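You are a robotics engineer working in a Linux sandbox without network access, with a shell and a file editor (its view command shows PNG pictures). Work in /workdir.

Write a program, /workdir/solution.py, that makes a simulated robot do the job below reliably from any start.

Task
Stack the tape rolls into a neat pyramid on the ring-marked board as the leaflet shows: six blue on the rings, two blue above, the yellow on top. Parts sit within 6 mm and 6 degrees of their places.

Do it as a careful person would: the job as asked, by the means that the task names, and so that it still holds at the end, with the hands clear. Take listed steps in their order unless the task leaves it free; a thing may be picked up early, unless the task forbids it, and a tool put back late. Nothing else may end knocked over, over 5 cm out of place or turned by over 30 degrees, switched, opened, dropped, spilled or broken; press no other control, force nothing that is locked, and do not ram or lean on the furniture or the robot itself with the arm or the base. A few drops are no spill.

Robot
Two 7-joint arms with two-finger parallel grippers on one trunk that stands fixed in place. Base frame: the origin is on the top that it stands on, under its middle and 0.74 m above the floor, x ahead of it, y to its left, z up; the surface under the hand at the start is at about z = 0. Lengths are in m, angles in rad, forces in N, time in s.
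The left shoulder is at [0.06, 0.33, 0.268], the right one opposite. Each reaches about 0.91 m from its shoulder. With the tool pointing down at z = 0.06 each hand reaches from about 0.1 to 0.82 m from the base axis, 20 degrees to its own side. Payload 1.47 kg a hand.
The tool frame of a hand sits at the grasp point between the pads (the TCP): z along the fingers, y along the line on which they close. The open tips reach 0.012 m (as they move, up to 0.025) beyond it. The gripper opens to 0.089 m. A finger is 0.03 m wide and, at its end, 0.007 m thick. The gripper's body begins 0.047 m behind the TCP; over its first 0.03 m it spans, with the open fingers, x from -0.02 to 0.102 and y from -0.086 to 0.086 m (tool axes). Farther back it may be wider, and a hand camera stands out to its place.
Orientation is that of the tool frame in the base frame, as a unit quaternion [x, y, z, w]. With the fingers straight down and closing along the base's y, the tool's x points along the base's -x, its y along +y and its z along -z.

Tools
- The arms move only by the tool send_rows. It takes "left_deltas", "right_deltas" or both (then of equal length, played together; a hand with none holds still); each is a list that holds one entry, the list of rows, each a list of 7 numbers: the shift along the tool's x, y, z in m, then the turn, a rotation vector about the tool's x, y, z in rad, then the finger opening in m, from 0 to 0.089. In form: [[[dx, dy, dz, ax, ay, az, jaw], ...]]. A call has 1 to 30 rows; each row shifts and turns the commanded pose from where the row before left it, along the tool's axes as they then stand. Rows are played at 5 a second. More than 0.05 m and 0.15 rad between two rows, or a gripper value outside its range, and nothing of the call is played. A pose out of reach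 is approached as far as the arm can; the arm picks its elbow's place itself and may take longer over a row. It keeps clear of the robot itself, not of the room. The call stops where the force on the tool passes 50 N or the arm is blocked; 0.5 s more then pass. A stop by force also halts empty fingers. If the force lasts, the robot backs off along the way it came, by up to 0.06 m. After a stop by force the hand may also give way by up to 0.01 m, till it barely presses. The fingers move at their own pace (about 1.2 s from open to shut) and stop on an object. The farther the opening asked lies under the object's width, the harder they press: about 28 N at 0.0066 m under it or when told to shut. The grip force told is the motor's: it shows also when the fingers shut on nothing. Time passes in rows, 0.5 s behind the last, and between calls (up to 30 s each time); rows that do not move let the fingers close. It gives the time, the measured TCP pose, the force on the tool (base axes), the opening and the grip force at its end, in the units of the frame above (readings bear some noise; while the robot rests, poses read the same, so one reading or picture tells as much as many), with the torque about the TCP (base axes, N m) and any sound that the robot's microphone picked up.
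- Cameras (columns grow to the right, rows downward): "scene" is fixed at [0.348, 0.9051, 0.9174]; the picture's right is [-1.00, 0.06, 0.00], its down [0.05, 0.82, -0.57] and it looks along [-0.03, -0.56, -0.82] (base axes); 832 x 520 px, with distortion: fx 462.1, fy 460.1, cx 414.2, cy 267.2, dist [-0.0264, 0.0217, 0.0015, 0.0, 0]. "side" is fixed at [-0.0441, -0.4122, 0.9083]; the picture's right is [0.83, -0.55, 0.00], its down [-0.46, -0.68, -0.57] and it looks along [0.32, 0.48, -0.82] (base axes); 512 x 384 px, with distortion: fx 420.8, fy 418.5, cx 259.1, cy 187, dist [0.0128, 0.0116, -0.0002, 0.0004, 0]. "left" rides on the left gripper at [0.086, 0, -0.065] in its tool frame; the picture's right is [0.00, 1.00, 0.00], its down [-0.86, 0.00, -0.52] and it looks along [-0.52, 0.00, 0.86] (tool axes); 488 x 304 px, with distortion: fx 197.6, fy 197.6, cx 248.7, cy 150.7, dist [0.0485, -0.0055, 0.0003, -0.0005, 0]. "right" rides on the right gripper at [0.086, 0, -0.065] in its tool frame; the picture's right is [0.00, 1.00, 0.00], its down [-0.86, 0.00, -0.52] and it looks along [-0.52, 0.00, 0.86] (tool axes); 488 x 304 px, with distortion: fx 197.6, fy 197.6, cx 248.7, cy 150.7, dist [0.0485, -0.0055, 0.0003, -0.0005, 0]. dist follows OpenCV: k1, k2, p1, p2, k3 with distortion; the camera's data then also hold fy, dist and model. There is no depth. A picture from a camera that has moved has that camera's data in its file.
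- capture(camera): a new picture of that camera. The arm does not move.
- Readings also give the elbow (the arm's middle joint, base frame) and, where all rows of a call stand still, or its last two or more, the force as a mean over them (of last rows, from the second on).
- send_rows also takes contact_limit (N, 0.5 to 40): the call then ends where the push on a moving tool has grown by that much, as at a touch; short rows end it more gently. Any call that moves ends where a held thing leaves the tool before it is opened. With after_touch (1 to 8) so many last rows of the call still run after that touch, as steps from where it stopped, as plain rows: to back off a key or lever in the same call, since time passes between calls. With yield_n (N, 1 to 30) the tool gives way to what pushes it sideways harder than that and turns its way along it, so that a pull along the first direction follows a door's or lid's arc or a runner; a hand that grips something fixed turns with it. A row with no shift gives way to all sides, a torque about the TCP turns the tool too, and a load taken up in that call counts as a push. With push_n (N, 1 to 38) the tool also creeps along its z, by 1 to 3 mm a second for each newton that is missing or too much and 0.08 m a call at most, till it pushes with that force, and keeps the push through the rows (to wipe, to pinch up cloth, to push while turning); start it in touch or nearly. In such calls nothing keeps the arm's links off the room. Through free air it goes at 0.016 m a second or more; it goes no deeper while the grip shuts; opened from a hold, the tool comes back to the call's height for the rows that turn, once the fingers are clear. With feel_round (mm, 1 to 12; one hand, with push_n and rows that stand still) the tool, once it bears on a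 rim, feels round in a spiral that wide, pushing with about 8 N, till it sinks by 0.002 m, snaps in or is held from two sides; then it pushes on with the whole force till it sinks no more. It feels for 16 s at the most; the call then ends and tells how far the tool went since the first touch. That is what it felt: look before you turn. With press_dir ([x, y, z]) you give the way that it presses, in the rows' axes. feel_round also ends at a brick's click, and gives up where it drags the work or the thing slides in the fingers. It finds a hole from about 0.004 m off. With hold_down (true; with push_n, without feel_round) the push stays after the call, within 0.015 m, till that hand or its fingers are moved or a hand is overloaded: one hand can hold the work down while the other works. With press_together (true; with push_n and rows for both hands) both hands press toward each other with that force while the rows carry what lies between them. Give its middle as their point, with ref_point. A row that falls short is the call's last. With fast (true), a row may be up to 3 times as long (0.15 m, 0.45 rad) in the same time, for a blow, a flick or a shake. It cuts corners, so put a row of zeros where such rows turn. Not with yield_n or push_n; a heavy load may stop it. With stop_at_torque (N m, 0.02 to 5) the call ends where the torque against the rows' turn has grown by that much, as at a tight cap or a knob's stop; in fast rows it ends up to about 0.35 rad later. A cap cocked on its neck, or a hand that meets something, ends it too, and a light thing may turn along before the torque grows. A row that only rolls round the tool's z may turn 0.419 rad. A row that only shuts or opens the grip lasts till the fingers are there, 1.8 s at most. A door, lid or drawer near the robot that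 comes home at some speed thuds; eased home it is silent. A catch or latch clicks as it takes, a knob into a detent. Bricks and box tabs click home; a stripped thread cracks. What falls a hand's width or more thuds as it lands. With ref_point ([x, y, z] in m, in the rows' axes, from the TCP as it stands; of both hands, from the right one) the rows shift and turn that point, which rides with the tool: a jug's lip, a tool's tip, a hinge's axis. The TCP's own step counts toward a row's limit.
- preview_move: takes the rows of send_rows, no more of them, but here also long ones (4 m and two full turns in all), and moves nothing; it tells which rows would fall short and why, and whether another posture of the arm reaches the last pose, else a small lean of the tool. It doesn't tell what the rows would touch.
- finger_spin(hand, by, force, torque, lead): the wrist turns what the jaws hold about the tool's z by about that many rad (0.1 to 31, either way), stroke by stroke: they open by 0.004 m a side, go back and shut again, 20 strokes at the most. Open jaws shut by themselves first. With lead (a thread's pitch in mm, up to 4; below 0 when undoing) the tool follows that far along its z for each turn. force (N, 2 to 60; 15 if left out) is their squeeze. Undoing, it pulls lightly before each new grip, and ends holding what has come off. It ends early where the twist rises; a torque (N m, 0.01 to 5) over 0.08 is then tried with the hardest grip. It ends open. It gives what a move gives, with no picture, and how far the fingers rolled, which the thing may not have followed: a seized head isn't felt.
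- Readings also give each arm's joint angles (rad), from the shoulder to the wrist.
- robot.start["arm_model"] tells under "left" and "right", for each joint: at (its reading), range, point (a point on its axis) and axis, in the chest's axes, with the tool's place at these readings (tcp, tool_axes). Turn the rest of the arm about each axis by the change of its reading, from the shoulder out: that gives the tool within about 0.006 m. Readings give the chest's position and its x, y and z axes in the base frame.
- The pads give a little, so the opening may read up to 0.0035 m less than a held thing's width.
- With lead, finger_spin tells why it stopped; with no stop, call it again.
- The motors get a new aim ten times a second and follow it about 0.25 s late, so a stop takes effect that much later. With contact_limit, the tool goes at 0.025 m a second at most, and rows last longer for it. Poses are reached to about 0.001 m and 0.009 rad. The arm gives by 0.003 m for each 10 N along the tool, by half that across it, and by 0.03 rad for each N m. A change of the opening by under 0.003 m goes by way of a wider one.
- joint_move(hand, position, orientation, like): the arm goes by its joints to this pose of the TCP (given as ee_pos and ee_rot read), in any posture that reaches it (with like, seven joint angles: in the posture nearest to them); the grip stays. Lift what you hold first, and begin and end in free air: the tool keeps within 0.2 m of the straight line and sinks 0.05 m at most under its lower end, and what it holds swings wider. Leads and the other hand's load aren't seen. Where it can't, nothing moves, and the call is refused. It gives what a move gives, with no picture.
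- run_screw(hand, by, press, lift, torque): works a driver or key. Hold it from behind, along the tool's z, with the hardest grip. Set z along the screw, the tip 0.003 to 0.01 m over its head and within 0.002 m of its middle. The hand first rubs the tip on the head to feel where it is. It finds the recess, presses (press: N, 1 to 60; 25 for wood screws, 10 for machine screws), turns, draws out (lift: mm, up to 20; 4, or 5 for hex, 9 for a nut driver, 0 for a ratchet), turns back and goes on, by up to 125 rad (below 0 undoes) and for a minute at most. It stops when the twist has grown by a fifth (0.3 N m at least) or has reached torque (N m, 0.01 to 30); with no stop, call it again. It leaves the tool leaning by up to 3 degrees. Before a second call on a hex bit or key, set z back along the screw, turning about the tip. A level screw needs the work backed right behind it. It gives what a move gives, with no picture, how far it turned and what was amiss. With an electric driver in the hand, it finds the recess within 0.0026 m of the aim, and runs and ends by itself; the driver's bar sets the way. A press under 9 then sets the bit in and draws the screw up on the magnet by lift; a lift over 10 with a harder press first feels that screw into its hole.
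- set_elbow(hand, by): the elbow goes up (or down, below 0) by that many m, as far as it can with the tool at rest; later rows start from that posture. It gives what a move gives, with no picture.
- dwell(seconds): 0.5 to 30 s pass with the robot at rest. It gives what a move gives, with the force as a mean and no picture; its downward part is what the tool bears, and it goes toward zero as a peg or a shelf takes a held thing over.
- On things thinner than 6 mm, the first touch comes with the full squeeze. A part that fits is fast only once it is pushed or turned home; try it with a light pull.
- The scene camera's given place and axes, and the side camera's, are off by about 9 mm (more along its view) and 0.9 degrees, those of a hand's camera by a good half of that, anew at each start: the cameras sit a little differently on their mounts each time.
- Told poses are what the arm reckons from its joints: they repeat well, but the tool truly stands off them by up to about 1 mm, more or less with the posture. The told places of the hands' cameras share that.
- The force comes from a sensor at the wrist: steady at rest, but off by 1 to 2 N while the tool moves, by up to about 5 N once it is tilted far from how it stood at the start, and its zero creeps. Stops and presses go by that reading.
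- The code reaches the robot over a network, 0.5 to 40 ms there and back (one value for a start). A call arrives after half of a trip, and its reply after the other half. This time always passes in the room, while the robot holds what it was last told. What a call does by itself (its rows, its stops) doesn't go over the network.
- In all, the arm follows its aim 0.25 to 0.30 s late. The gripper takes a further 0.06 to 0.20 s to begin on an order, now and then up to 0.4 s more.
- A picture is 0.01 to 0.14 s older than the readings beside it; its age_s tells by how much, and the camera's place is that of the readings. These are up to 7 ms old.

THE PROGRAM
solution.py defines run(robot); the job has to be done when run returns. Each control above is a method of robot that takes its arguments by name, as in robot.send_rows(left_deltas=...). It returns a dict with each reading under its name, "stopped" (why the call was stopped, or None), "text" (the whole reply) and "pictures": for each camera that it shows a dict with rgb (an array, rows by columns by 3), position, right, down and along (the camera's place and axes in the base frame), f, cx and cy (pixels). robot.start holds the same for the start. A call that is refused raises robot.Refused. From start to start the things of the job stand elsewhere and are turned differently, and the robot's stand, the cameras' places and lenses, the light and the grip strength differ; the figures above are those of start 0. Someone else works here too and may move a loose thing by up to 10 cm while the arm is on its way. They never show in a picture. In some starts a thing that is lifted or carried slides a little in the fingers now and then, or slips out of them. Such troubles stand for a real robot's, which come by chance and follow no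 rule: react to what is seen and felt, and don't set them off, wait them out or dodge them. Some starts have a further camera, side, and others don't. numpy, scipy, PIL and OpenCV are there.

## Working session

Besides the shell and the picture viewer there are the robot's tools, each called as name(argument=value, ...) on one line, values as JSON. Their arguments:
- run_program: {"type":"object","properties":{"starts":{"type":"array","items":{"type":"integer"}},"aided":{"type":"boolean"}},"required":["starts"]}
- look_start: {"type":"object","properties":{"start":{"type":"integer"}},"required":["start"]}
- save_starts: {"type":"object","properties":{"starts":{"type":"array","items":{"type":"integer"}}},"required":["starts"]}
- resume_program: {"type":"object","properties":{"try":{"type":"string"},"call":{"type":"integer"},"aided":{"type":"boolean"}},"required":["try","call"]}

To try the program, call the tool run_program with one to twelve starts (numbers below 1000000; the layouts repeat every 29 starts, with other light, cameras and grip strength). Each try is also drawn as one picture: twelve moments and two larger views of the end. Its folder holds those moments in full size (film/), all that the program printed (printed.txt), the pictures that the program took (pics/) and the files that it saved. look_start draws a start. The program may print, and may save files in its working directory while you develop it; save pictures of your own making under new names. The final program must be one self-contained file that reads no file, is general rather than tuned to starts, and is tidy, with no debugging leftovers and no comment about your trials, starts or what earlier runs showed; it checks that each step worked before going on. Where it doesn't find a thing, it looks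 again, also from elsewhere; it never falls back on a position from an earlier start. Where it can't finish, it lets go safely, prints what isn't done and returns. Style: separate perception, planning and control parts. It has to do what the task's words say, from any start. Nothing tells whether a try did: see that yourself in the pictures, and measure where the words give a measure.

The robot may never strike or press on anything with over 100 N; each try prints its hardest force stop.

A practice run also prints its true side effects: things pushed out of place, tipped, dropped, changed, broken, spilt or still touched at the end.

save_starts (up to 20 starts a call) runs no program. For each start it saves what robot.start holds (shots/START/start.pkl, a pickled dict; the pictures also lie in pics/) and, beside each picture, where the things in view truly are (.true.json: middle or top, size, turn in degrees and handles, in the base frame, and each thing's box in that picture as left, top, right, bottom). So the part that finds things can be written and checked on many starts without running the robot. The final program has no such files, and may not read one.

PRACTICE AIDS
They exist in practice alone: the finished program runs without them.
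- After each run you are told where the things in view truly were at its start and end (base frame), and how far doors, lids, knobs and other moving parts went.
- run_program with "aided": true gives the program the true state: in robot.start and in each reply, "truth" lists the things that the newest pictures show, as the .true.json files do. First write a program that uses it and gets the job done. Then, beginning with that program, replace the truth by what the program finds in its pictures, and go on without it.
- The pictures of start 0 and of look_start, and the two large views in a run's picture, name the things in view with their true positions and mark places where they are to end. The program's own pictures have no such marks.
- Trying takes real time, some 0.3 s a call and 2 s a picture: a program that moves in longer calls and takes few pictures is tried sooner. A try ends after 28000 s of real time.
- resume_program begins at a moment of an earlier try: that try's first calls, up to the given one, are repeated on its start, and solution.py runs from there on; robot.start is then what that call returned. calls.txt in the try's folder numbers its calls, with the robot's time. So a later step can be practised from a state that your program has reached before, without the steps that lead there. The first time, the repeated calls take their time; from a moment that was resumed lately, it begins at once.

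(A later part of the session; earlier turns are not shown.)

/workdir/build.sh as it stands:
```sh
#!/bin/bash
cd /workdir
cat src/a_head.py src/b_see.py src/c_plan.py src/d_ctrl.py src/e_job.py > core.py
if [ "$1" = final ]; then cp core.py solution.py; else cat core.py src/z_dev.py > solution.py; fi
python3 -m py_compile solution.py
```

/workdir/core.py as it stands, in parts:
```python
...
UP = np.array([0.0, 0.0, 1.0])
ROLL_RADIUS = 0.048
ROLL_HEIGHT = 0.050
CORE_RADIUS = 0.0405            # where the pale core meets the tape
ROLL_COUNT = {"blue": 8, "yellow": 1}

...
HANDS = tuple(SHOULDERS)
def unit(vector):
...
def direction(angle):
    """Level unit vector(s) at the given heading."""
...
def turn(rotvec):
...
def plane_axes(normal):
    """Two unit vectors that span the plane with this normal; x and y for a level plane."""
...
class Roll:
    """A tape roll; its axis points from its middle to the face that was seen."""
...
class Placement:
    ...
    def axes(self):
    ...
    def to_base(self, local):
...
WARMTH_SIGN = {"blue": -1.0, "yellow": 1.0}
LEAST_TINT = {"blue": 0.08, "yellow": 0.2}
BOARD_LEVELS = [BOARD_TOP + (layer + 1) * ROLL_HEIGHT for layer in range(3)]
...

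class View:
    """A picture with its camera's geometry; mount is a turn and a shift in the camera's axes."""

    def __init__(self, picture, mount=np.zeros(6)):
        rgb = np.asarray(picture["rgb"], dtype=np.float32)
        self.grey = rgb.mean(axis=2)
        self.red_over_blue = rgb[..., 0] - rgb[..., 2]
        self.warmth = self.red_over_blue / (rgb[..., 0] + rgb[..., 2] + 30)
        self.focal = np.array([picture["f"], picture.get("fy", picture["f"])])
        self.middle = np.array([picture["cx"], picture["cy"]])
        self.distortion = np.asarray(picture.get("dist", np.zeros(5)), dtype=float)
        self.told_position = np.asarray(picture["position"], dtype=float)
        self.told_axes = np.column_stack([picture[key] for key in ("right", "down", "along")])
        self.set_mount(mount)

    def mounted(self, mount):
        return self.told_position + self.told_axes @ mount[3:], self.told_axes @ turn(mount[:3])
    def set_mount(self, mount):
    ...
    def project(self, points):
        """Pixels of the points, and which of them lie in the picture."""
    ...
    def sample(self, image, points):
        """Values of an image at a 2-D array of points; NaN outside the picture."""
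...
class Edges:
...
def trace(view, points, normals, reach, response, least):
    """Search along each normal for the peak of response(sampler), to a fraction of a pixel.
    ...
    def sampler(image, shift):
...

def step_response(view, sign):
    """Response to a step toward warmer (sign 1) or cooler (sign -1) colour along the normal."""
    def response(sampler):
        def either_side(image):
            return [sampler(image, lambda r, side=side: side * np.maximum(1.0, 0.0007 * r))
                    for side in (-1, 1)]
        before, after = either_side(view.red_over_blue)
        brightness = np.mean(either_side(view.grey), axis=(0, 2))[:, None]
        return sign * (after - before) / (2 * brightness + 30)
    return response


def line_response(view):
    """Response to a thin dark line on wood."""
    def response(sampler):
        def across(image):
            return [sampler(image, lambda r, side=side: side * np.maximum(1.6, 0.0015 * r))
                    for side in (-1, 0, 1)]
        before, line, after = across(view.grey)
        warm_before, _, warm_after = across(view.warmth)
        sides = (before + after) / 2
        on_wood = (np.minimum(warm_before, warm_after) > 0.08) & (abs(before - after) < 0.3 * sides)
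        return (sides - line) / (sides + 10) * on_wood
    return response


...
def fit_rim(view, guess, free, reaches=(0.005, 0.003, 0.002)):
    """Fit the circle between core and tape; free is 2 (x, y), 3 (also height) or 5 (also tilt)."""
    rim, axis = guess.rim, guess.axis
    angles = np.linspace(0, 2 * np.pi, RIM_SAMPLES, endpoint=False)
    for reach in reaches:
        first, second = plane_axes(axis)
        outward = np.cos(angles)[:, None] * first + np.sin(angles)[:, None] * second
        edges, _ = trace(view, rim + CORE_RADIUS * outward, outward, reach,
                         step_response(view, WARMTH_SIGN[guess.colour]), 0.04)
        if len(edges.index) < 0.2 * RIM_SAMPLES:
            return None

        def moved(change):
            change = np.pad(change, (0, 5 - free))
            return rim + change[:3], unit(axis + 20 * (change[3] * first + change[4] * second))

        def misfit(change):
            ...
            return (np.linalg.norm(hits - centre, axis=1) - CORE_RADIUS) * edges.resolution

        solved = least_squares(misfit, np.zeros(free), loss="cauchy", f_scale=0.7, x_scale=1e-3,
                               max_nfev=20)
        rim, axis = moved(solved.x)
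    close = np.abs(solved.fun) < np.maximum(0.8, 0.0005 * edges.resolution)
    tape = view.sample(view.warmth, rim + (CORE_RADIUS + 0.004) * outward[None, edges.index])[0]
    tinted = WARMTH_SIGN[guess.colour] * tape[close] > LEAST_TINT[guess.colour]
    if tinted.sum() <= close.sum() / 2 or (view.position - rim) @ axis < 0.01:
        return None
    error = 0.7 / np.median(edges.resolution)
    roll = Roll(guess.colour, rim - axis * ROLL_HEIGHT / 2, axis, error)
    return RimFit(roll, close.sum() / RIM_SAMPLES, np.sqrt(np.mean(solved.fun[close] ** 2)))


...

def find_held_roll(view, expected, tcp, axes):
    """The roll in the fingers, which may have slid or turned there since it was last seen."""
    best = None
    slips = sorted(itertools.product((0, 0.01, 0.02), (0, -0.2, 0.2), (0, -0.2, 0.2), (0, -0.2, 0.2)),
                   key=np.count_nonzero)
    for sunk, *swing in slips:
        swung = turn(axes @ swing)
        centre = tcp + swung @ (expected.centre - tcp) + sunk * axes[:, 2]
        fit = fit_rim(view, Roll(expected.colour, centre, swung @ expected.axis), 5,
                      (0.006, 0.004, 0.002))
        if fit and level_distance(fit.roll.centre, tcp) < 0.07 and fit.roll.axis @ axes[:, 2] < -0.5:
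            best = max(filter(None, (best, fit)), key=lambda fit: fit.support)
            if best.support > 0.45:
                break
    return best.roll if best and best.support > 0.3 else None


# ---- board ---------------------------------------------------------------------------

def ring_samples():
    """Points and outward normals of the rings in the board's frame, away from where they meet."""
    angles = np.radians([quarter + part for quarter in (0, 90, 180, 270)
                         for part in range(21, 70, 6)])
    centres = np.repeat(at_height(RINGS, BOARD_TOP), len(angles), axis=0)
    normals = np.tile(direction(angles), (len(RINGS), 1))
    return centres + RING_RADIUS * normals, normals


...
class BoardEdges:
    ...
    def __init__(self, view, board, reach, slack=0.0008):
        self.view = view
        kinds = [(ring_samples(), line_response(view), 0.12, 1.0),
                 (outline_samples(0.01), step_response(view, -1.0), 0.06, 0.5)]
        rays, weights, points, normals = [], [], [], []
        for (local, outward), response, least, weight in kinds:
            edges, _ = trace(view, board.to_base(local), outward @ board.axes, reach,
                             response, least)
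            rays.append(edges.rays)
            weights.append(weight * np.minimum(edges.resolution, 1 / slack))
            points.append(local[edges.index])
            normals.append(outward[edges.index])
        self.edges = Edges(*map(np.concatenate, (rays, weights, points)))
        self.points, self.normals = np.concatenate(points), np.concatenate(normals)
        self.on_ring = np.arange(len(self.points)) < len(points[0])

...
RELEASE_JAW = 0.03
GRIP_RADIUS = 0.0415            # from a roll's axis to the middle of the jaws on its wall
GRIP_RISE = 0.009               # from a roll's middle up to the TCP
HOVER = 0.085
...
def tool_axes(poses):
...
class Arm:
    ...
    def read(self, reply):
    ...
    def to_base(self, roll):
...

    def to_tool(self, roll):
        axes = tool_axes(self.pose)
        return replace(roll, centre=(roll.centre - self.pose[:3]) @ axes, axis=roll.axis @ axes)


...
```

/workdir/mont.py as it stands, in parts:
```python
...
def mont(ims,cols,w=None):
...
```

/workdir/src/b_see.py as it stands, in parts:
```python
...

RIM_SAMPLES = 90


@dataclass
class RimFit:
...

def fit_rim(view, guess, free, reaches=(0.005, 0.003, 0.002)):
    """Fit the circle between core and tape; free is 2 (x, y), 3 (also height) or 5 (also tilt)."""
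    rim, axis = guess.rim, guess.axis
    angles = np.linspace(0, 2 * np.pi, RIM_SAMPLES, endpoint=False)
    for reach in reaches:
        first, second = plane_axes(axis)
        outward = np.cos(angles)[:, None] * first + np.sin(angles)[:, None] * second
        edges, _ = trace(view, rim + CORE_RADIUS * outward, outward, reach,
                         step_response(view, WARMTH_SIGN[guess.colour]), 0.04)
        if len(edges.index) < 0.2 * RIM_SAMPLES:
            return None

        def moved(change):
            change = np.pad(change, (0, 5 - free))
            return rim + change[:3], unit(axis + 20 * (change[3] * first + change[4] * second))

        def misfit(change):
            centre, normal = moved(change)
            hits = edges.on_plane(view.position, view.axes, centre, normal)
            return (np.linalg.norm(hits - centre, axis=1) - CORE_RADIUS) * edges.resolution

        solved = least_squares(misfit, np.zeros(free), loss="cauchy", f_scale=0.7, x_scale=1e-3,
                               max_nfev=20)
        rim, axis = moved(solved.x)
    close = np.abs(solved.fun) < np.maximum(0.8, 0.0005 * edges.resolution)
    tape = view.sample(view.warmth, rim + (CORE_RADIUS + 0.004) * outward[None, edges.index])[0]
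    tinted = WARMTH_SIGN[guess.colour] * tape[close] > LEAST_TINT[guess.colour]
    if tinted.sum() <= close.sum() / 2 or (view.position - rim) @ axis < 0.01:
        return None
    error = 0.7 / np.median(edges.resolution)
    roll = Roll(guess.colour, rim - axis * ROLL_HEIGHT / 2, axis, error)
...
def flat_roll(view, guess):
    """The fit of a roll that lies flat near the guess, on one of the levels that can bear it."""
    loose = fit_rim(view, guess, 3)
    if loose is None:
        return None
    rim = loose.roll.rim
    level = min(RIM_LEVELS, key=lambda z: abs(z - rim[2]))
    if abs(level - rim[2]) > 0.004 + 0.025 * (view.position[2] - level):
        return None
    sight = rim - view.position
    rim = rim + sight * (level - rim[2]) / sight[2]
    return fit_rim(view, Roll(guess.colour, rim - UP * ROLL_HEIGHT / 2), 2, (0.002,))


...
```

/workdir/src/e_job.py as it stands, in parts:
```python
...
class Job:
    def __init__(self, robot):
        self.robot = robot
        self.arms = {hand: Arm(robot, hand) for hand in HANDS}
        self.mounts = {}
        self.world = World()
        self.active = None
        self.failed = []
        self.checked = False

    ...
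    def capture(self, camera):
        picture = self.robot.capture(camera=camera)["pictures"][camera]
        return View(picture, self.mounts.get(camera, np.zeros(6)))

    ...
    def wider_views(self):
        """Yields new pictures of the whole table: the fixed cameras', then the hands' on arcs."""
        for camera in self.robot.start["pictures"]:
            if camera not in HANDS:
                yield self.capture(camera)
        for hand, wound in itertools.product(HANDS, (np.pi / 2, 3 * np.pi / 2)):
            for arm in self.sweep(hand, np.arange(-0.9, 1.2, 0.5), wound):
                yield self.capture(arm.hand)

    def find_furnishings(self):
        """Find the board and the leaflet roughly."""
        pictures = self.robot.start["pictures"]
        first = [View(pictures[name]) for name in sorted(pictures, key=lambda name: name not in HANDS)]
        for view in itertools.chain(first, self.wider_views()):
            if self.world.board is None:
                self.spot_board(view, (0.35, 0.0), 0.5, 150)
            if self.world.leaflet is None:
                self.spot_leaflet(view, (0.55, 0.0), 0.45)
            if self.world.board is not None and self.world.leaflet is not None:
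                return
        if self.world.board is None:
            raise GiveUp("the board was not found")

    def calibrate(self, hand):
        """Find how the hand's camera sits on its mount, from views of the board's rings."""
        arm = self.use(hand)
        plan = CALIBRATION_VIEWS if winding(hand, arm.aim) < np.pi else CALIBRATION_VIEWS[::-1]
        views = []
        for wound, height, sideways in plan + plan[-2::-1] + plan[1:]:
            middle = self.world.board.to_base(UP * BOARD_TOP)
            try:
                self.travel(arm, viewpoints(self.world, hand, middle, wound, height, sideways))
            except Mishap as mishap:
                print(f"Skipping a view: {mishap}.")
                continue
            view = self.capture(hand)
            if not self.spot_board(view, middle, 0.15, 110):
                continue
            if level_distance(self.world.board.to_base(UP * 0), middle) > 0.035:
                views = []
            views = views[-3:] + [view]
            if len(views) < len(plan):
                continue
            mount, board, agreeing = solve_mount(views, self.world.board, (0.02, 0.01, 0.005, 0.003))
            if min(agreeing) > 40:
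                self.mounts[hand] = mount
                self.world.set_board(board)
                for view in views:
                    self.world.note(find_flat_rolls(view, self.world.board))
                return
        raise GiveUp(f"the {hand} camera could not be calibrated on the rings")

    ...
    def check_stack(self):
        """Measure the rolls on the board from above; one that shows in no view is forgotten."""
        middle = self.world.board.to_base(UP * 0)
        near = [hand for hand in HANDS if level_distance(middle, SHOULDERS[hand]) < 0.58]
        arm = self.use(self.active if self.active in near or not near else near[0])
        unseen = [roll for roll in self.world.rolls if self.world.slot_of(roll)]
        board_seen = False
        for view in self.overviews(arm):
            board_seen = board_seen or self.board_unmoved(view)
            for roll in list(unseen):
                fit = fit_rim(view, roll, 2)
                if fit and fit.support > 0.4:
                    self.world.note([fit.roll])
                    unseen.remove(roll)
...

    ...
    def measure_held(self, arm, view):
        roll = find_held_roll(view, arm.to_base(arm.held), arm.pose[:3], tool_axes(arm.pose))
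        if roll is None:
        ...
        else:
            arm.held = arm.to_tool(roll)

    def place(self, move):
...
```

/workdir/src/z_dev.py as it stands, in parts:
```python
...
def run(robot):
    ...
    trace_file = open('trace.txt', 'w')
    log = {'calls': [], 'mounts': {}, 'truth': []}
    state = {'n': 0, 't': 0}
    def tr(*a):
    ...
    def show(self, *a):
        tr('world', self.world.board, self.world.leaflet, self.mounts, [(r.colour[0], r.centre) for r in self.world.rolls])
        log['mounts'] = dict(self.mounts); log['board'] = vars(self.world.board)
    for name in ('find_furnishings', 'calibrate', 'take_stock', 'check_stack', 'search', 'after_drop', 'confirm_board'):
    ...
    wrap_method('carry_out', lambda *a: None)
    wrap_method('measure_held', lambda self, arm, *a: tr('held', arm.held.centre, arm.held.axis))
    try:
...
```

```bash
cd /workdir && python3 - <<'EOF'
s=open('src/b_see.py').read()
s=s.replace('''class View:
    """A picture with its camera's geometry; mount is a turn and a shift in the camera's axes."""

    def __init__(self, picture, mount=np.zeros(6)):
        rgb = np.asarray(picture["rgb"], dtype=np.float32)
        self.grey = rgb.mean(axis=2)
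        self.red_over_blue = rgb[..., 0] - rgb[..., 2]
        self.warmth = self.red_over_blue / (rgb[..., 0] + rgb[..., 2] + 30)
''','''class Camera:
    """A camera's colour balance, and the turn and shift (in its own axes) from its told place."""

    def __init__(self, picture):
        """The picture should show mostly the grey table."""
        rgb = np.asarray(picture["rgb"], dtype=float).reshape(-1, 3)[::7] + 1
        rgb = rgb[rgb.mean(axis=1) > np.percentile(rgb.mean(axis=1), 25) - 1]
        casts = np.log(rgb[:, 0] / rgb[:, 2])
        likely = np.arange(-0.3, 0.3, 0.01)
        usual = max(likely, key=lambda cast: (np.abs(casts - cast) < 0.04).sum())
        grey = np.median(rgb[np.argsort(np.abs(casts - usual))[:len(rgb) // 5]], axis=0)
        self.gains = (grey.mean() / grey).astype(np.float32)
        self.mount = np.zeros(6)


class View:
    """A picture with its camera's geometry."""

    def __init__(self, picture, camera):
        rgb = np.asarray(picture["rgb"], dtype=np.float32) * camera.gains
        red, blue = rgb[..., 0], rgb[..., 2]
        self.grey = rgb.mean(axis=2)
        self.warmth = (red - blue) / (red + blue + 30)
        self.coolness = blue - red
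        self.tape = {"blue": blue - 1.4 * red, "yellow": red - 1.4 * blue}
''')
s=s.replace("        self.set_mount(mount)\n\n    def mounted","        self.set_mount(camera.mount)\n\n    def mounted")
old=s[s.index("def step_response"):s.index("def line_response")]
new='''def step_response(view, image):
    """Response to a rise of this image along the normal, relative to the brightness there."""
    def response(sampler):
        def either_side(image):
            return [sampler(image, lambda r, side=side: side * np.maximum(1.0, 0.0007 * r))
                    for side in (-1, 1)]
        before, after = either_side(image)
        return (after - before) / (2 * np.mean(either_side(view.grey), axis=(0, 2))[:, None] + 30)
    return response


def rim_response(view, colour):
    """Response to the step from the untinted core to the tape."""
    def response(sampler):
        tint = WARMTH_SIGN[colour] * sampler(view.warmth, lambda r: -np.maximum(2.0, 0.0012 * r))
        untinted = np.clip((LEAST_TINT[colour] + 0.1 - tint) / 0.06, 0.2, 1)
        return untinted * step_response(view, view.tape[colour])(sampler)
    return response


'''
s=s.replace(old,new)
s=s.replace("step_response(view, WARMTH_SIGN[guess.colour]), 0.04)","rim_response(view, guess.colour), 0.05)")
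s=s.replace("step_response(view, -1.0), 0.06, 0.5)","step_response(view, view.coolness), 0.06, 0.5)")
s=s.replace('LEAST_TINT = {"blue": 0.08, "yellow": 0.2}','LEAST_TINT = {"blue": 0.07, "yellow": 0.17}')
s=s.replace("if tinted.sum() <= close.sum() / 2 or","if tinted.sum() <= close.sum() / 3 or")
old=s[s.index("def find_held_roll"):s.index("# ---- board")]
new='''def find_held_roll(view, expected, tcp, axes):
    """The roll, in the tool frame, whose wall is between the pads; it may have slid or swung there."""
    across = np.copysign(GRIP_RADIUS, expected.centre[1])
    rims = np.array(list(itertools.product(np.arange(-0.01, 0.011, 0.002), [across],
                                           np.arange(-0.028, 0.016, 0.0015))))
    outward = direction(np.linspace(0, 2 * np.pi, 40, endpoint=False))
    guesses = []
    for swing in np.arange(-0.6, 0.61, 0.04):
        frame = axes @ turn([0, swing, 0])
        core, tape = (tcp + (rims[:, None] + (CORE_RADIUS + side * 0.0012) * outward) @ frame.T
                      for side in (-1, 1))
        rise = view.sample(view.tape[expected.colour], tape) - view.sample(view.tape[expected.colour], core)
        untinted = WARMTH_SIGN[expected.colour] * view.sample(view.warmth, core) < LEAST_TINT[expected.colour]
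        votes = np.nansum(untinted * np.clip(rise / (view.sample(view.grey, core) + 15), 0, 0.4), axis=1)
        centre = tcp + frame @ (rims[votes.argmax()] + UP * ROLL_HEIGHT / 2)
        guesses.append((votes.max(), Roll(expected.colour, centre, -frame[:, 2])))
    for _, guess in sorted(guesses, key=lambda entry: -entry[0])[:5]:
        fit = fit_rim(view, guess, 5, (0.002, 0.0015))
        if fit is None or fit.support < 0.3:
            continue
        roll = replace(fit.roll, centre=(fit.roll.centre - tcp) @ axes, axis=fit.roll.axis @ axes)
        if abs(roll.centre[1] - across) < 0.003 and abs(roll.axis[1]) < 0.06:
            return roll
    return None


'''
s=s.replace(old,new)
open('src/b_see.py','w').write(s)

s=open('src/c_plan.py').read()
s=s.replace("GRIP_RADIUS = 0.0415            # from a roll's axis to the middle of the jaws on its wall\n","")
open('src/c_plan.py','w').write(s)
s=open('src/a_head.py').read()
s=s.replace("ROLL_COUNT =","GRIP_RADIUS = 0.0413            # from a roll's axis to the middle of the jaws on its wall\nROLL_COUNT =")
open('src/a_head.py','w').write(s)

s=open('src/e_job.py').read()
s=s.replace("        self.mounts = {}\n","        self.cameras = {name: Camera(picture) for name, picture in robot.start[\"pictures\"].items()}\n")
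s=s.replace("return View(picture, self.mounts.get(camera, np.zeros(6)))","return View(picture, self.cameras[camera])")
s=s.replace('''        first = [View(pictures[name]) for name in sorted(pictures, key=lambda name: name not in HANDS)]''','''        first = [View(pictures[name], self.cameras[name])
                 for name in sorted(pictures, key=lambda name: name not in HANDS)]''')
s=s.replace("self.mounts[hand] = mount","self.cameras[hand].mount = mount")
s=s.replace('''        for camera in self.robot.start["pictures"]:''','''        for camera in self.cameras:''')
s=s.replace("find_held_roll(view, arm.to_base(arm.held), arm.pose[:3], tool_axes(arm.pose))","find_held_roll(view, arm.held, arm.pose[:3], tool_axes(arm.pose))")
s=s.replace("arm.held = arm.to_tool(roll)","arm.held = roll")
open('src/e_job.py','w').write(s)
s=open('src/d_ctrl.py').read()
s=s[:s.index("\n    def to_tool")]+"\n\n"
s=s.rstrip('\n')+"\n\n\n"
open('src/d_ctrl.py','w').write(s)
s=open('src/z_dev.py').read()
s=s.replace("self.mounts, [","{k: c.mount for k, c in self.cameras.items() if k in HANDS}, [")
s=s.replace("log['mounts'] = dict(self.mounts);","log['mounts'] = {k: c.mount for k, c in self.cameras.items()};")
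s=s.replace("log = {'calls': [], 'mounts': {}, 'truth': []}","log = {'calls': [], 'mounts': {}, 'start': robot.start['pictures'], 'held': []}")
s=s.replace("lambda self, arm, *a: tr('held', arm.held.centre, arm.held.axis))","lambda self, arm, *a: (tr('held', arm.held.centre, arm.held.axis), log['held'].append((len(log['calls']) - 1, arm.held.colour, arm.held.centre, arm.held.axis, arm.pose))))")
open('src/z_dev.py','w').write(s)
EOF
./build.sh; tail -12 src/d_ctrl.py
cat > t8.py <<'EOF'
import pickle,numpy as np,sys,re,time
from core import *
np.set_printoptions(precision=4,suppress=True,linewidth=220)
D=pickle.load(open('runs/006_start0/log.pkl','rb')); L=D['calls']
st=pickle.load(open('shots/0/start.pkl','rb'))
cams={k:Camera(p) for k,p in st['pictures'].items()}
for k in D['mounts']: cams[k].mount=D['mounts'][k]; print(cams[k].gains)
CAM=np.array([.086,0,-.065]); 
T=open('runs/006_start0/trace.txt').read().split('\n')
for j,l in enumerate(T):
    if '] held' in l:
        i=int(T[j-2].split()[-1]); old=[float(x) for x in re.findall(r'-?\d+\.\d*',l.split('held')[1])]
        n,c,p,t=L[i]; v=View(p,cams[c])
        a=np.radians(31.0); CA=np.array([[0,1,0],[-np.cos(a),0,-np.sin(a)],[-np.sin(a),0,np.cos(a)]]).T
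        R=v.told_axes@CA.T; tcp=v.told_position-R@CAM
        t0=time.time()
        r=find_held_roll(v,Roll('yellow' if i>=63 else 'blue',np.array(old[:3])),tcp,R)
        print(i,np.array(old),'->',r and np.r_[r.centre,r.axis],round(time.time()-t0,2))
EOF
python3 t8.py
```

```text
        poses = resampled(line, np.linspace(0, 1, count + 1)[1:])
        return not self.send(poses, contact_limit=TOUCH_FORCE)

    def set_jaw(self, opening):
        self.jaw = opening
        self.send(np.array([self.aim] * 2))

    def to_base(self, roll):
        axes = tool_axes(self.pose)
        return replace(roll, centre=self.pose[:3] + axes @ roll.centre, axis=axes @ roll.axis)


[0.9566 0.9806 1.0697]
[0.9637 0.9907 1.0494]
13 [ 0.0007 -0.0402  0.0086  0.0037 -0.0016 -1.    ] -> [ 0.0004 -0.0414  0.0089 -0.0001 -0.0023 -1.    ] 0.2
14 [ 0.0011 -0.0406  0.0086  0.0106 -0.0056 -0.9999] -> [ 0.0003 -0.0415  0.009   0.0053 -0.0047 -1.    ] 0.17
17 [ 0.001  -0.0404  0.0074  0.0011  0.0025 -1.    ] -> [ 0.0004 -0.0411  0.0076 -0.0037  0.0009 -1.    ] 0.17
18 [ 0.0011 -0.0402  0.0075  0.006   0.0022 -1.    ] -> [ 0.0005 -0.0412  0.0076  0.0008  0.0013 -1.0001] 0.16
21 [ 0.0004  0.0419  0.009   0.0031  0.0016 -1.    ] -> [ 0.0005  0.0414  0.0089 -0.0027 -0.0005 -1.    ] 0.15
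22 [ 0.0004  0.0422  0.0087  0.0089 -0.003  -1.    ] -> [ 0.0005  0.0414  0.0088  0.0048 -0.0032 -1.    ] 0.15
25 [-0.004  -0.0458  0.0121  0.0018  0.0306 -0.9995] -> [ 0.0003 -0.0414  0.0089  0.0004 -0.0004 -1.    ] 0.16
26 [-0.0031 -0.0455  0.0117 -0.0053  0.0422 -0.9991] -> [ 0.0002 -0.0413  0.0085  0.004   0.007  -1.    ] 0.16
29 [-0.0001 -0.0409  0.0089 -0.0014  0.0012 -1.    ] -> [ 0.0003 -0.0414  0.0088 -0.0021 -0.0014 -1.0001] 0.15
30 [-0.0011 -0.0459  0.0177 -0.1396  0.0003 -0.9902] -> [ 0.0002 -0.0414  0.0087 -0.0006 -0.0003 -1.    ] 0.18
31 [-0.0038 -0.0459  0.0122 -0.0188  0.0428 -0.9989] -> [ 0.0003 -0.0412  0.0083 -0.0142  0.0063 -0.9999] 0.2
32 [-0.0002 -0.041   0.008  -0.0101  0.01   -0.9999] -> [ 0.0001 -0.0412  0.0082 -0.0114  0.0083 -0.9999] 0.2
33 [-0.0017 -0.0455  0.0128 -0.0585  0.0389 -0.9975] -> [ 0.0001 -0.0414  0.0083 -0.0086  0.0071 -1.    ] 0.2
34 [-0.0003 -0.041   0.0083 -0.0115  0.0084 -0.9999] -> [-0.0001 -0.0414  0.0083 -0.0107  0.0074 -0.9999] 0.16
37 [-0.0004 -0.0413  0.0091  0.0004 -0.0008 -1.    ] -> [ 0.0002 -0.0417  0.0092 -0.0008 -0.0036 -1.    ] 0.15
38 [-0.0002 -0.0442  0.0132 -0.0663  0.0204 -0.9976] -> [ 0.0002 -0.0416  0.0089  0.0019  0.002  -1.    ] 0.16
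39 [-0.0005 -0.0409  0.0088 -0.0013  0.0069 -1.    ] -> [ 0.0001 -0.0415  0.0086 -0.0039  0.006  -1.    ] 0.16
40 [-0.0036 -0.046   0.0121 -0.0066  0.0437 -0.999 ] -> [ 0.0001 -0.0416  0.0087 -0.0016  0.0063 -1.    ] 0.15
41 [-0.0005 -0.0413  0.008  -0.0007  0.0094 -1.    ] -> [ 0.0001 -0.0415  0.0086 -0.001   0.0069 -1.    ] 0.15
42 [-0.0003 -0.0411  0.0083 -0.0021  0.0087 -1.    ] -> [ 0.0001 -0.0415  0.0085 -0.0011  0.0051 -1.    ] 0.15
45 [-0.0003  0.0416  0.0202  0.0024  0.0046 -1.    ] -> [ 0.0012  0.0399  0.0193 -0.006   0.0094 -0.9999] 0.17
46 [-0.0002  0.0417  0.02    0.007   0.0016 -1.    ] -> [ 0.0012  0.0398  0.0192 -0.0034  0.0068 -1.    ] 0.15
49 [-0.0002 -0.0411  0.0079  0.002   0.0033 -1.    ] -> [ 0.002  -0.0387  0.0061  0.0018 -0.0182 -0.9999] 0.15
50 [-0.0001 -0.0404  0.0076  0.0027  0.004  -1.    ] -> [ 0.0003 -0.0413  0.0078  0.0007  0.0015 -1.    ] 0.14
54 [-0.0004  0.0419  0.0087  0.0057  0.0016 -1.    ] -> [ 0.      0.0418  0.009   0.0014 -0.     -1.    ] 0.15
55 [-0.0002  0.0418  0.0086  0.0071  0.0009 -1.    ] -> [ 0.0003  0.0415  0.0088  0.0017 -0.0001 -1.0001] 0.17
58 [-0.0007 -0.0416  0.0094  0.0036 -0.0022 -1.    ] -> [-0.0003 -0.0413  0.0094  0.0011 -0.001  -1.0001] 0.15
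59 [-0.0009 -0.0416  0.0093  0.0065  0.0001 -1.    ] -> [-0.0002 -0.0413  0.0094  0.0043 -0.0007 -1.    ] 0.15
63 [-0.0006  0.0419  0.009   0.0003 -0.0018 -1.    ] -> [ 0.0004  0.0417  0.0086 -0.0026 -0.0007 -1.    ] 0.15
64 [-0.0006  0.0419  0.009  -0.0011  0.0011 -1.    ] -> [ 0.0017  0.0409  0.0083 -0.0255 -0.0032 -0.9997] 0.15
```

```bash
cd /workdir && cat >> t8.py <<'EOF'
        if i in (45,49,64,17):
            import core
            col='yellow' if i>=63 else 'blue'
            for g in (np.array(old),np.r_[r.centre,r.axis]):
              for re_ in ((0.002,0.0015),(0.003,0.002,0.0015)):
                f=fit_rim(v,Roll(col,tcp+R@g[:3],R@unit(g[3:])),5,re_)
                print('    ',(f.roll.centre-tcp)@R,f.roll.axis@R,round(f.support,2),round(f.scatter,2))
            im=cv2.resize(p['rgb'][150:,:,::-1],None,fx=3,fy=3,interpolation=cv2.INTER_CUBIC)
            for g,cc in ((np.array(old),(0,255,0)),(np.r_[r.centre,r.axis],(0,0,255))):
                ro=Roll(col,tcp+R@g[:3],R@unit(g[3:])); a,b=plane_axes(ro.axis); an=np.linspace(0,6.28,90)[:,None]
                px,ok=v.project(ro.rim+CORE_RADIUS*(np.cos(an)*a+np.sin(an)*b))
                for q in px[ok]: cv2.circle(im,tuple(((q-[0,150]+.5)*3-.5).round().astype(int)),1,cc,-1)
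            im=im[:,:900] if old[1]<0 else im[:,-900:]
            globals().setdefault('ims',[]).append(im)
from mont import mont
cv2.imwrite('view/a.png',mont(ims,2))
EOF
python3 t8.py | grep -B1 '^    '
```

```text
17 [ 0.001  -0.0404  0.0074  0.0011  0.0025 -1.    ] -> [ 0.0004 -0.0411  0.0076 -0.0037  0.0009 -1.    ] 0.14
     [ 0.0004 -0.0411  0.0076] [-0.0041  0.0013 -1.    ] 0.58 0.18
     [ 0.0004 -0.0411  0.0076] [-0.0039  0.0011 -1.    ] 0.58 0.17
     [ 0.0004 -0.0411  0.0076] [-0.0039  0.0011 -1.    ] 0.58 0.17
     [ 0.0004 -0.0411  0.0076] [-0.004   0.0011 -1.    ] 0.58 0.17
--
45 [-0.0003  0.0416  0.0202  0.0024  0.0046 -1.    ] -> [ 0.0012  0.0399  0.0193 -0.006   0.0094 -0.9999] 0.15
     [0.0017 0.0393 0.0189] [-0.009   0.0106 -0.9999] 0.7 0.35
     [0.0017 0.0394 0.019 ] [-0.0096  0.0086 -0.9999] 0.64 0.27
     [0.0018 0.0393 0.019 ] [-0.0104  0.0074 -0.9999] 0.67 0.34
     [0.0017 0.0394 0.019 ] [-0.0095  0.0086 -0.9999] 0.66 0.3
--
49 [-0.0002 -0.0411  0.0079  0.002   0.0033 -1.    ] -> [ 0.002  -0.0387  0.0061  0.0018 -0.0182 -0.9999] 0.14
     [ 0.0021 -0.0386  0.006 ] [ 0.0014 -0.0186 -0.9999] 0.46 0.26
     [ 0.0021 -0.0386  0.0061] [-0.0008 -0.017  -0.9999] 0.47 0.25
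     [ 0.0021 -0.0386  0.006 ] [-0.0003 -0.0175 -0.9999] 0.47 0.25
     [ 0.0021 -0.0386  0.006 ] [-0.0003 -0.0176 -0.9999] 0.47 0.26
--
64 [-0.0006  0.0419  0.009  -0.0011  0.0011 -1.    ] -> [ 0.0017  0.0409  0.0083 -0.0255 -0.0032 -0.9997] 0.14
     [0.0016 0.0409 0.0082] [-0.0211 -0.0011 -0.9998] 0.52 0.58
     [0.0016 0.041  0.0084] [-0.0242 -0.0033 -0.9997] 0.47 0.57
     [0.0015 0.041  0.0083] [-0.0215 -0.0018 -0.9998] 0.49 0.59
     [0.0015 0.041  0.0083] [-0.0212 -0.0017 -0.9998] 0.49 0.6
```

View /workdir/view/a.png

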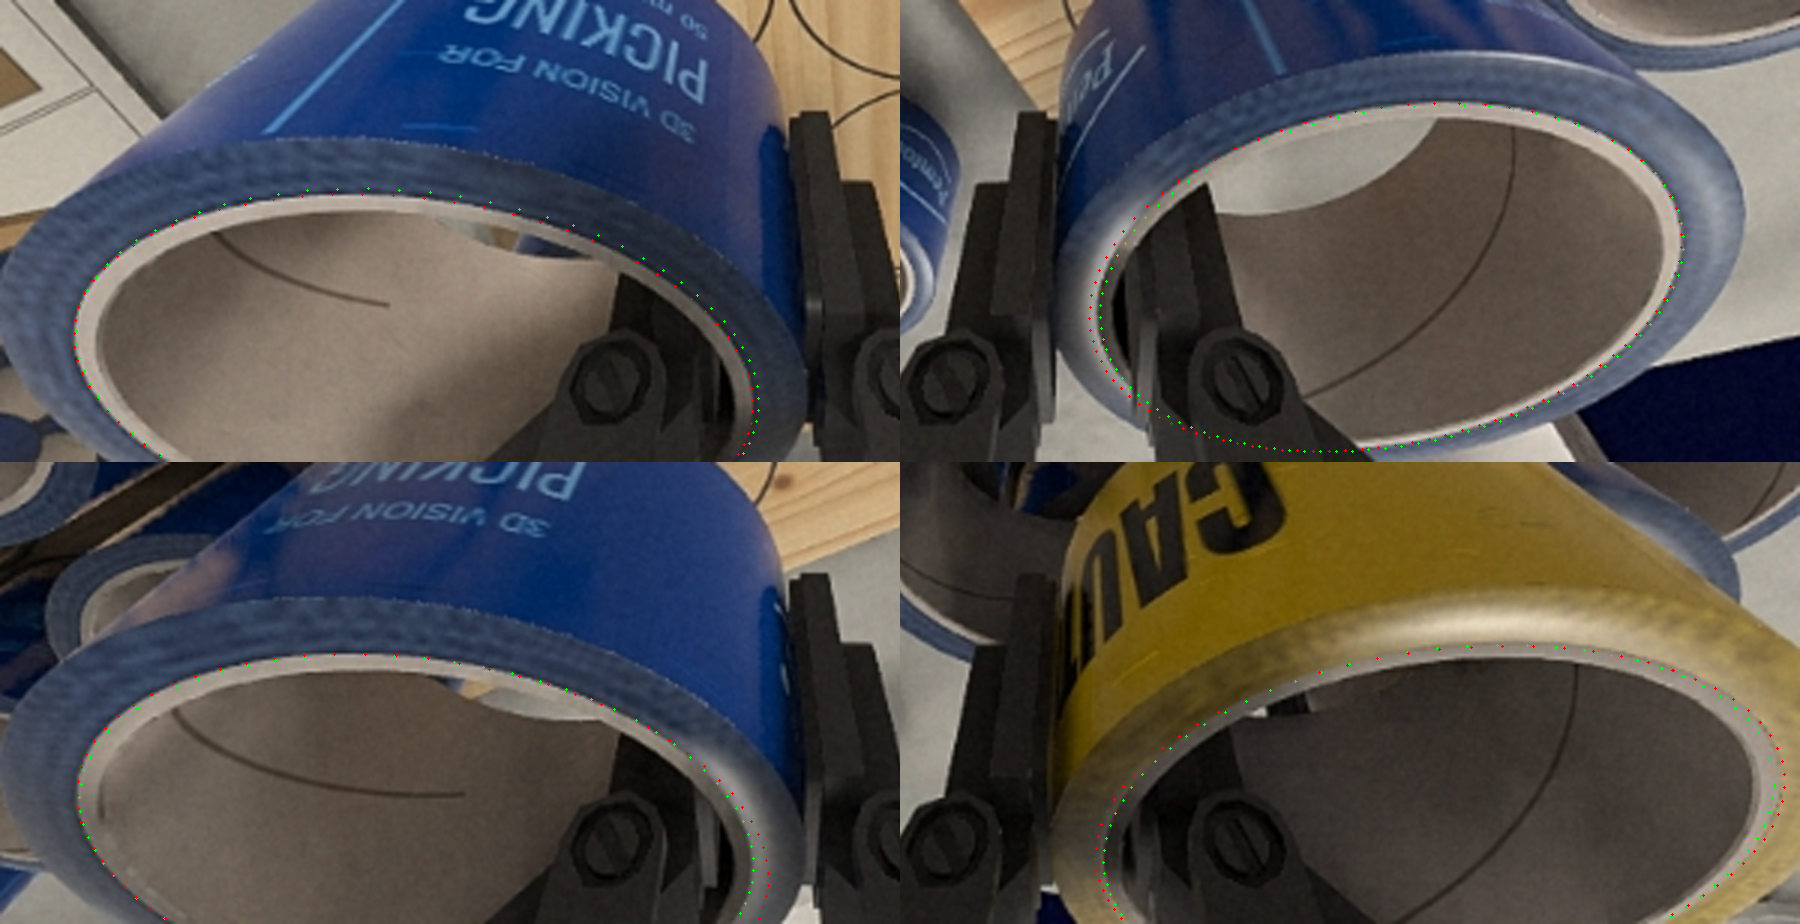

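```bash
cd /workdir && python3 - <<'EOF'
s=open('src/b_see.py').read()
s=s.replace('''def fit_rim(view, guess, free, reaches=(0.005, 0.003, 0.002)):
    """Fit the circle between core and tape; free is 2 (x, y), 3 (also height) or 5 (also tilt)."""
    rim, axis = guess.rim, guess.axis
''','''def fit_rim(view, guess, shifts, tilts=(), reaches=(0.005, 0.003, 0.002)):
    """Fit the circle between core and tape; it may shift and tilt in the given directions."""
    rim, axis = guess.rim, guess.axis
    tilts = np.reshape(tilts, (-1, 3))
''')
s=s.replace('''            change = np.pad(change, (0, 5 - free))
            return rim + change[:3], unit(axis + 20 * (change[3] * first + change[4] * second))
''','''            shift, tilt = np.split(change, [len(shifts)])
            return rim + shift @ shifts, unit(axis + tilt @ tilts / ROLL_RADIUS)
''')
s=s.replace('''        solved = least_squares(misfit, np.zeros(free), loss="cauchy", f_scale=0.7, x_scale=1e-3,
                               max_nfev=20)''','''        solved = least_squares(misfit, np.zeros(len(shifts) + len(tilts)), loss="cauchy",
                               f_scale=0.7, x_scale=1e-3, max_nfev=20)''')
s=s.replace("loose = fit_rim(view, guess, 3)","loose = fit_rim(view, guess, ANY_WAY)")
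s=s.replace("rim - UP * ROLL_HEIGHT / 2), 2, (0.002,))","rim - UP * ROLL_HEIGHT / 2), LEVEL, reaches=(0.002,))")
s=s.replace("RIM_SAMPLES = 90\n","RIM_SAMPLES = 90\nANY_WAY = np.eye(3)\nLEVEL = np.eye(3)[:2]\n")
old=s[s.index("def find_held_roll"):s.index("# ---- board")]
new='''def find_held_roll(view, expected, tcp, axes):
    """The roll, in the tool frame, whose wall is between the pads; it may have slid or swung there."""
    colour = expected.colour
    rims = np.array(list(itertools.product(np.arange(-0.01, 0.011, 0.002),
                                           [np.copysign(GRIP_RADIUS, expected.centre[1])],
                                           np.arange(-0.028, 0.016, 0.0015))))
    outward = direction(np.linspace(0, 2 * np.pi, 40, endpoint=False))
    guesses = []
    for swing in np.arange(-0.6, 0.61, 0.04):
        frame = axes @ turn([0, swing, 0])
        core, tape = (tcp + (rims[:, None] + (CORE_RADIUS + side * 0.0012) * outward) @ frame.T
                      for side in (-1, 1))
        rise = view.sample(view.tape[colour], tape) - view.sample(view.tape[colour], core)
        rise = np.clip(rise / (view.sample(view.grey, core) + 15), 0, 0.4)
        untinted = WARMTH_SIGN[colour] * view.sample(view.warmth, core) < LEAST_TINT[colour]
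        votes = np.nansum(untinted * rise, axis=1)
        centre = tcp + frame @ (rims[votes.argmax()] + UP * ROLL_HEIGHT / 2)
        guesses.append((votes.max(), Roll(colour, centre, -frame[:, 2])))
    fits = [fit_rim(view, guess, axes.T[[0, 2]], [np.cross(guess.axis, axes[:, 1])], (0.002, 0.0015))
            for _, guess in sorted(guesses, key=lambda entry: -entry[0])[:3]]
    best = max(filter(None, fits), key=lambda fit: fit.support, default=None)
    if best is None or best.support < 0.25:
        return None
    return Roll(colour, (best.roll.centre - tcp) @ axes, best.roll.axis @ axes, best.support)


'''
s=s.replace(old,new)
open('src/b_see.py','w').write(s)
s=open('src/e_job.py').read()
s=s.replace("fit_rim(view, roll, 2)","fit_rim(view, roll, LEVEL)")
open('src/e_job.py','w').write(s)
s=open('t8.py').read()
s=s[:s.index("        if i in (45")].replace("r and np.r_[r.centre,r.axis]","r and np.r_[r.centre,r.axis,r.error]")
open('t8.py','w').write(s)
EOF
./build.sh; python3 t8.py; sed -i 's/best.roll.axis @ axes, best.support)/best.roll.axis @ axes)/' src/b_see.py; ./build.sh
```

```text
[0.9566 0.9806 1.0697]
[0.9637 0.9907 1.0494]
13 [ 0.0007 -0.0402  0.0086  0.0037 -0.0016 -1.    ] -> [ 0.0007 -0.0413  0.0089 -0.0041 -0.0001 -1.      0.6111] 0.23
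14 [ 0.0011 -0.0406  0.0086  0.0106 -0.0056 -0.9999] -> [ 0.0007 -0.0413  0.009  -0.0021  0.     -1.      0.6111] 0.25
17 [ 0.001  -0.0404  0.0074  0.0011  0.0025 -1.    ] -> [ 0.0002 -0.0413  0.0077 -0.0011 -0.     -1.      0.5889] 0.26
18 [ 0.0011 -0.0402  0.0075  0.006   0.0022 -1.    ] -> [ 0.0003 -0.0413  0.0077  0.0029  0.0001 -1.0001  0.6   ] 0.26
21 [ 0.0004  0.0419  0.009   0.0031  0.0016 -1.    ] -> [ 0.0007  0.0413  0.0088 -0.0034  0.0001 -1.      0.5667] 0.21
22 [ 0.0004  0.0422  0.0087  0.0089 -0.003  -1.    ] -> [ 0.0005  0.0413  0.0087  0.0071 -0.0001 -1.      0.5778] 0.17
25 [-0.004  -0.0458  0.0121  0.0018  0.0306 -0.9995] -> [ 0.0004 -0.0413  0.0088 -0.0006 -0.0001 -1.      0.5444] 0.17
26 [-0.0031 -0.0455  0.0117 -0.0053  0.0422 -0.9991] -> [-0.0001 -0.0413  0.0084  0.0115  0.0001 -0.9999  0.5   ] 0.19
29 [-0.0001 -0.0409  0.0089 -0.0014  0.0012 -1.    ] -> [ 0.0005 -0.0413  0.0088 -0.0044 -0.0001 -1.0001  0.5333] 0.18
30 [-0.0011 -0.0459  0.0177 -0.1396  0.0003 -0.9902] -> [ 0.0003 -0.0413  0.0086 -0.002  -0.0001 -1.      0.5444] 0.18
31 [-0.0038 -0.0459  0.0122 -0.0188  0.0428 -0.9989] -> [-0.     -0.0413  0.0083 -0.007  -0.     -1.      0.5222] 0.21
32 [-0.0002 -0.041   0.008  -0.0101  0.01   -0.9999] -> [-0.0002 -0.0413  0.0081 -0.0039  0.     -1.      0.5   ] 0.2
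33 [-0.0017 -0.0455  0.0128 -0.0585  0.0389 -0.9975] -> [-0.0001 -0.0413  0.0081 -0.0016 -0.     -1.0001  0.5222] 0.21
34 [-0.0003 -0.041   0.0083 -0.0115  0.0084 -0.9999] -> [-0.0003 -0.0413  0.0081 -0.0025 -0.     -1.      0.4889] 0.22
37 [-0.0004 -0.0413  0.0091  0.0004 -0.0008 -1.    ] -> [ 0.0006 -0.0413  0.0091 -0.0078 -0.     -1.      0.5   ] 0.18
38 [-0.0002 -0.0442  0.0132 -0.0663  0.0204 -0.9976] -> [ 0.0004 -0.0413  0.0087  0.0013  0.     -1.      0.5222] 0.17
39 [-0.0005 -0.0409  0.0088 -0.0013  0.0069 -1.    ] -> [ 0.0001 -0.0413  0.0084  0.001  -0.     -1.      0.5333] 0.18
40 [-0.0036 -0.046   0.0121 -0.0066  0.0437 -0.999 ] -> [ 0.0002 -0.0413  0.0084  0.0028  0.     -1.      0.5222] 0.17
41 [-0.0005 -0.0413  0.008  -0.0007  0.0094 -1.    ] -> [ 0.     -0.0413  0.0083  0.0051 -0.0001 -1.      0.5222] 0.19
42 [-0.0003 -0.0411  0.0083 -0.0021  0.0087 -1.    ] -> [ 0.0001 -0.0413  0.0083  0.0024 -0.     -1.      0.5333] 0.21
45 [-0.0003  0.0416  0.0202  0.0024  0.0046 -1.    ] -> [ 0.      0.0413  0.0204  0.0005 -0.     -1.      0.6444] 0.23
46 [-0.0002  0.0417  0.02    0.007   0.0016 -1.    ] -> [-0.0001  0.0413  0.0203  0.0046  0.0001 -1.      0.6556] 0.23
49 [-0.0002 -0.0411  0.0079  0.002   0.0033 -1.    ] -> [ 0.0002 -0.0413  0.008  -0.0011 -0.     -1.      0.4556] 0.23
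50 [-0.0001 -0.0404  0.0076  0.0027  0.004  -1.    ] -> [ 0.0002 -0.0413  0.0078  0.0033 -0.     -1.      0.4667] 0.21
54 [-0.0004  0.0419  0.0087  0.0057  0.0016 -1.    ] -> [ 0.0006  0.0413  0.0087 -0.0036 -0.     -1.      0.4333] 0.23
55 [-0.0002  0.0418  0.0086  0.0071  0.0009 -1.    ] -> [ 0.0005  0.0413  0.0087  0.0007 -0.     -1.0001  0.5   ] 0.22
58 [-0.0007 -0.0416  0.0094  0.0036 -0.0022 -1.    ] -> [-0.0003 -0.0413  0.0094  0.0002 -0.     -1.0001  0.6222] 0.18
59 [-0.0009 -0.0416  0.0093  0.0065  0.0001 -1.    ] -> [-0.0002 -0.0413  0.0094  0.0035  0.0001 -1.      0.6222] 0.23
63 [-0.0006  0.0419  0.009   0.0003 -0.0018 -1.    ] -> [ 0.0008  0.0413  0.0083 -0.0076 -0.     -1.      0.3667] 0.18
64 [-0.0006  0.0419  0.009  -0.0011  0.0011 -1.    ] -> [ 0.001   0.0413  0.0084 -0.0137  0.     -0.9999  0.4222] 0.19
```

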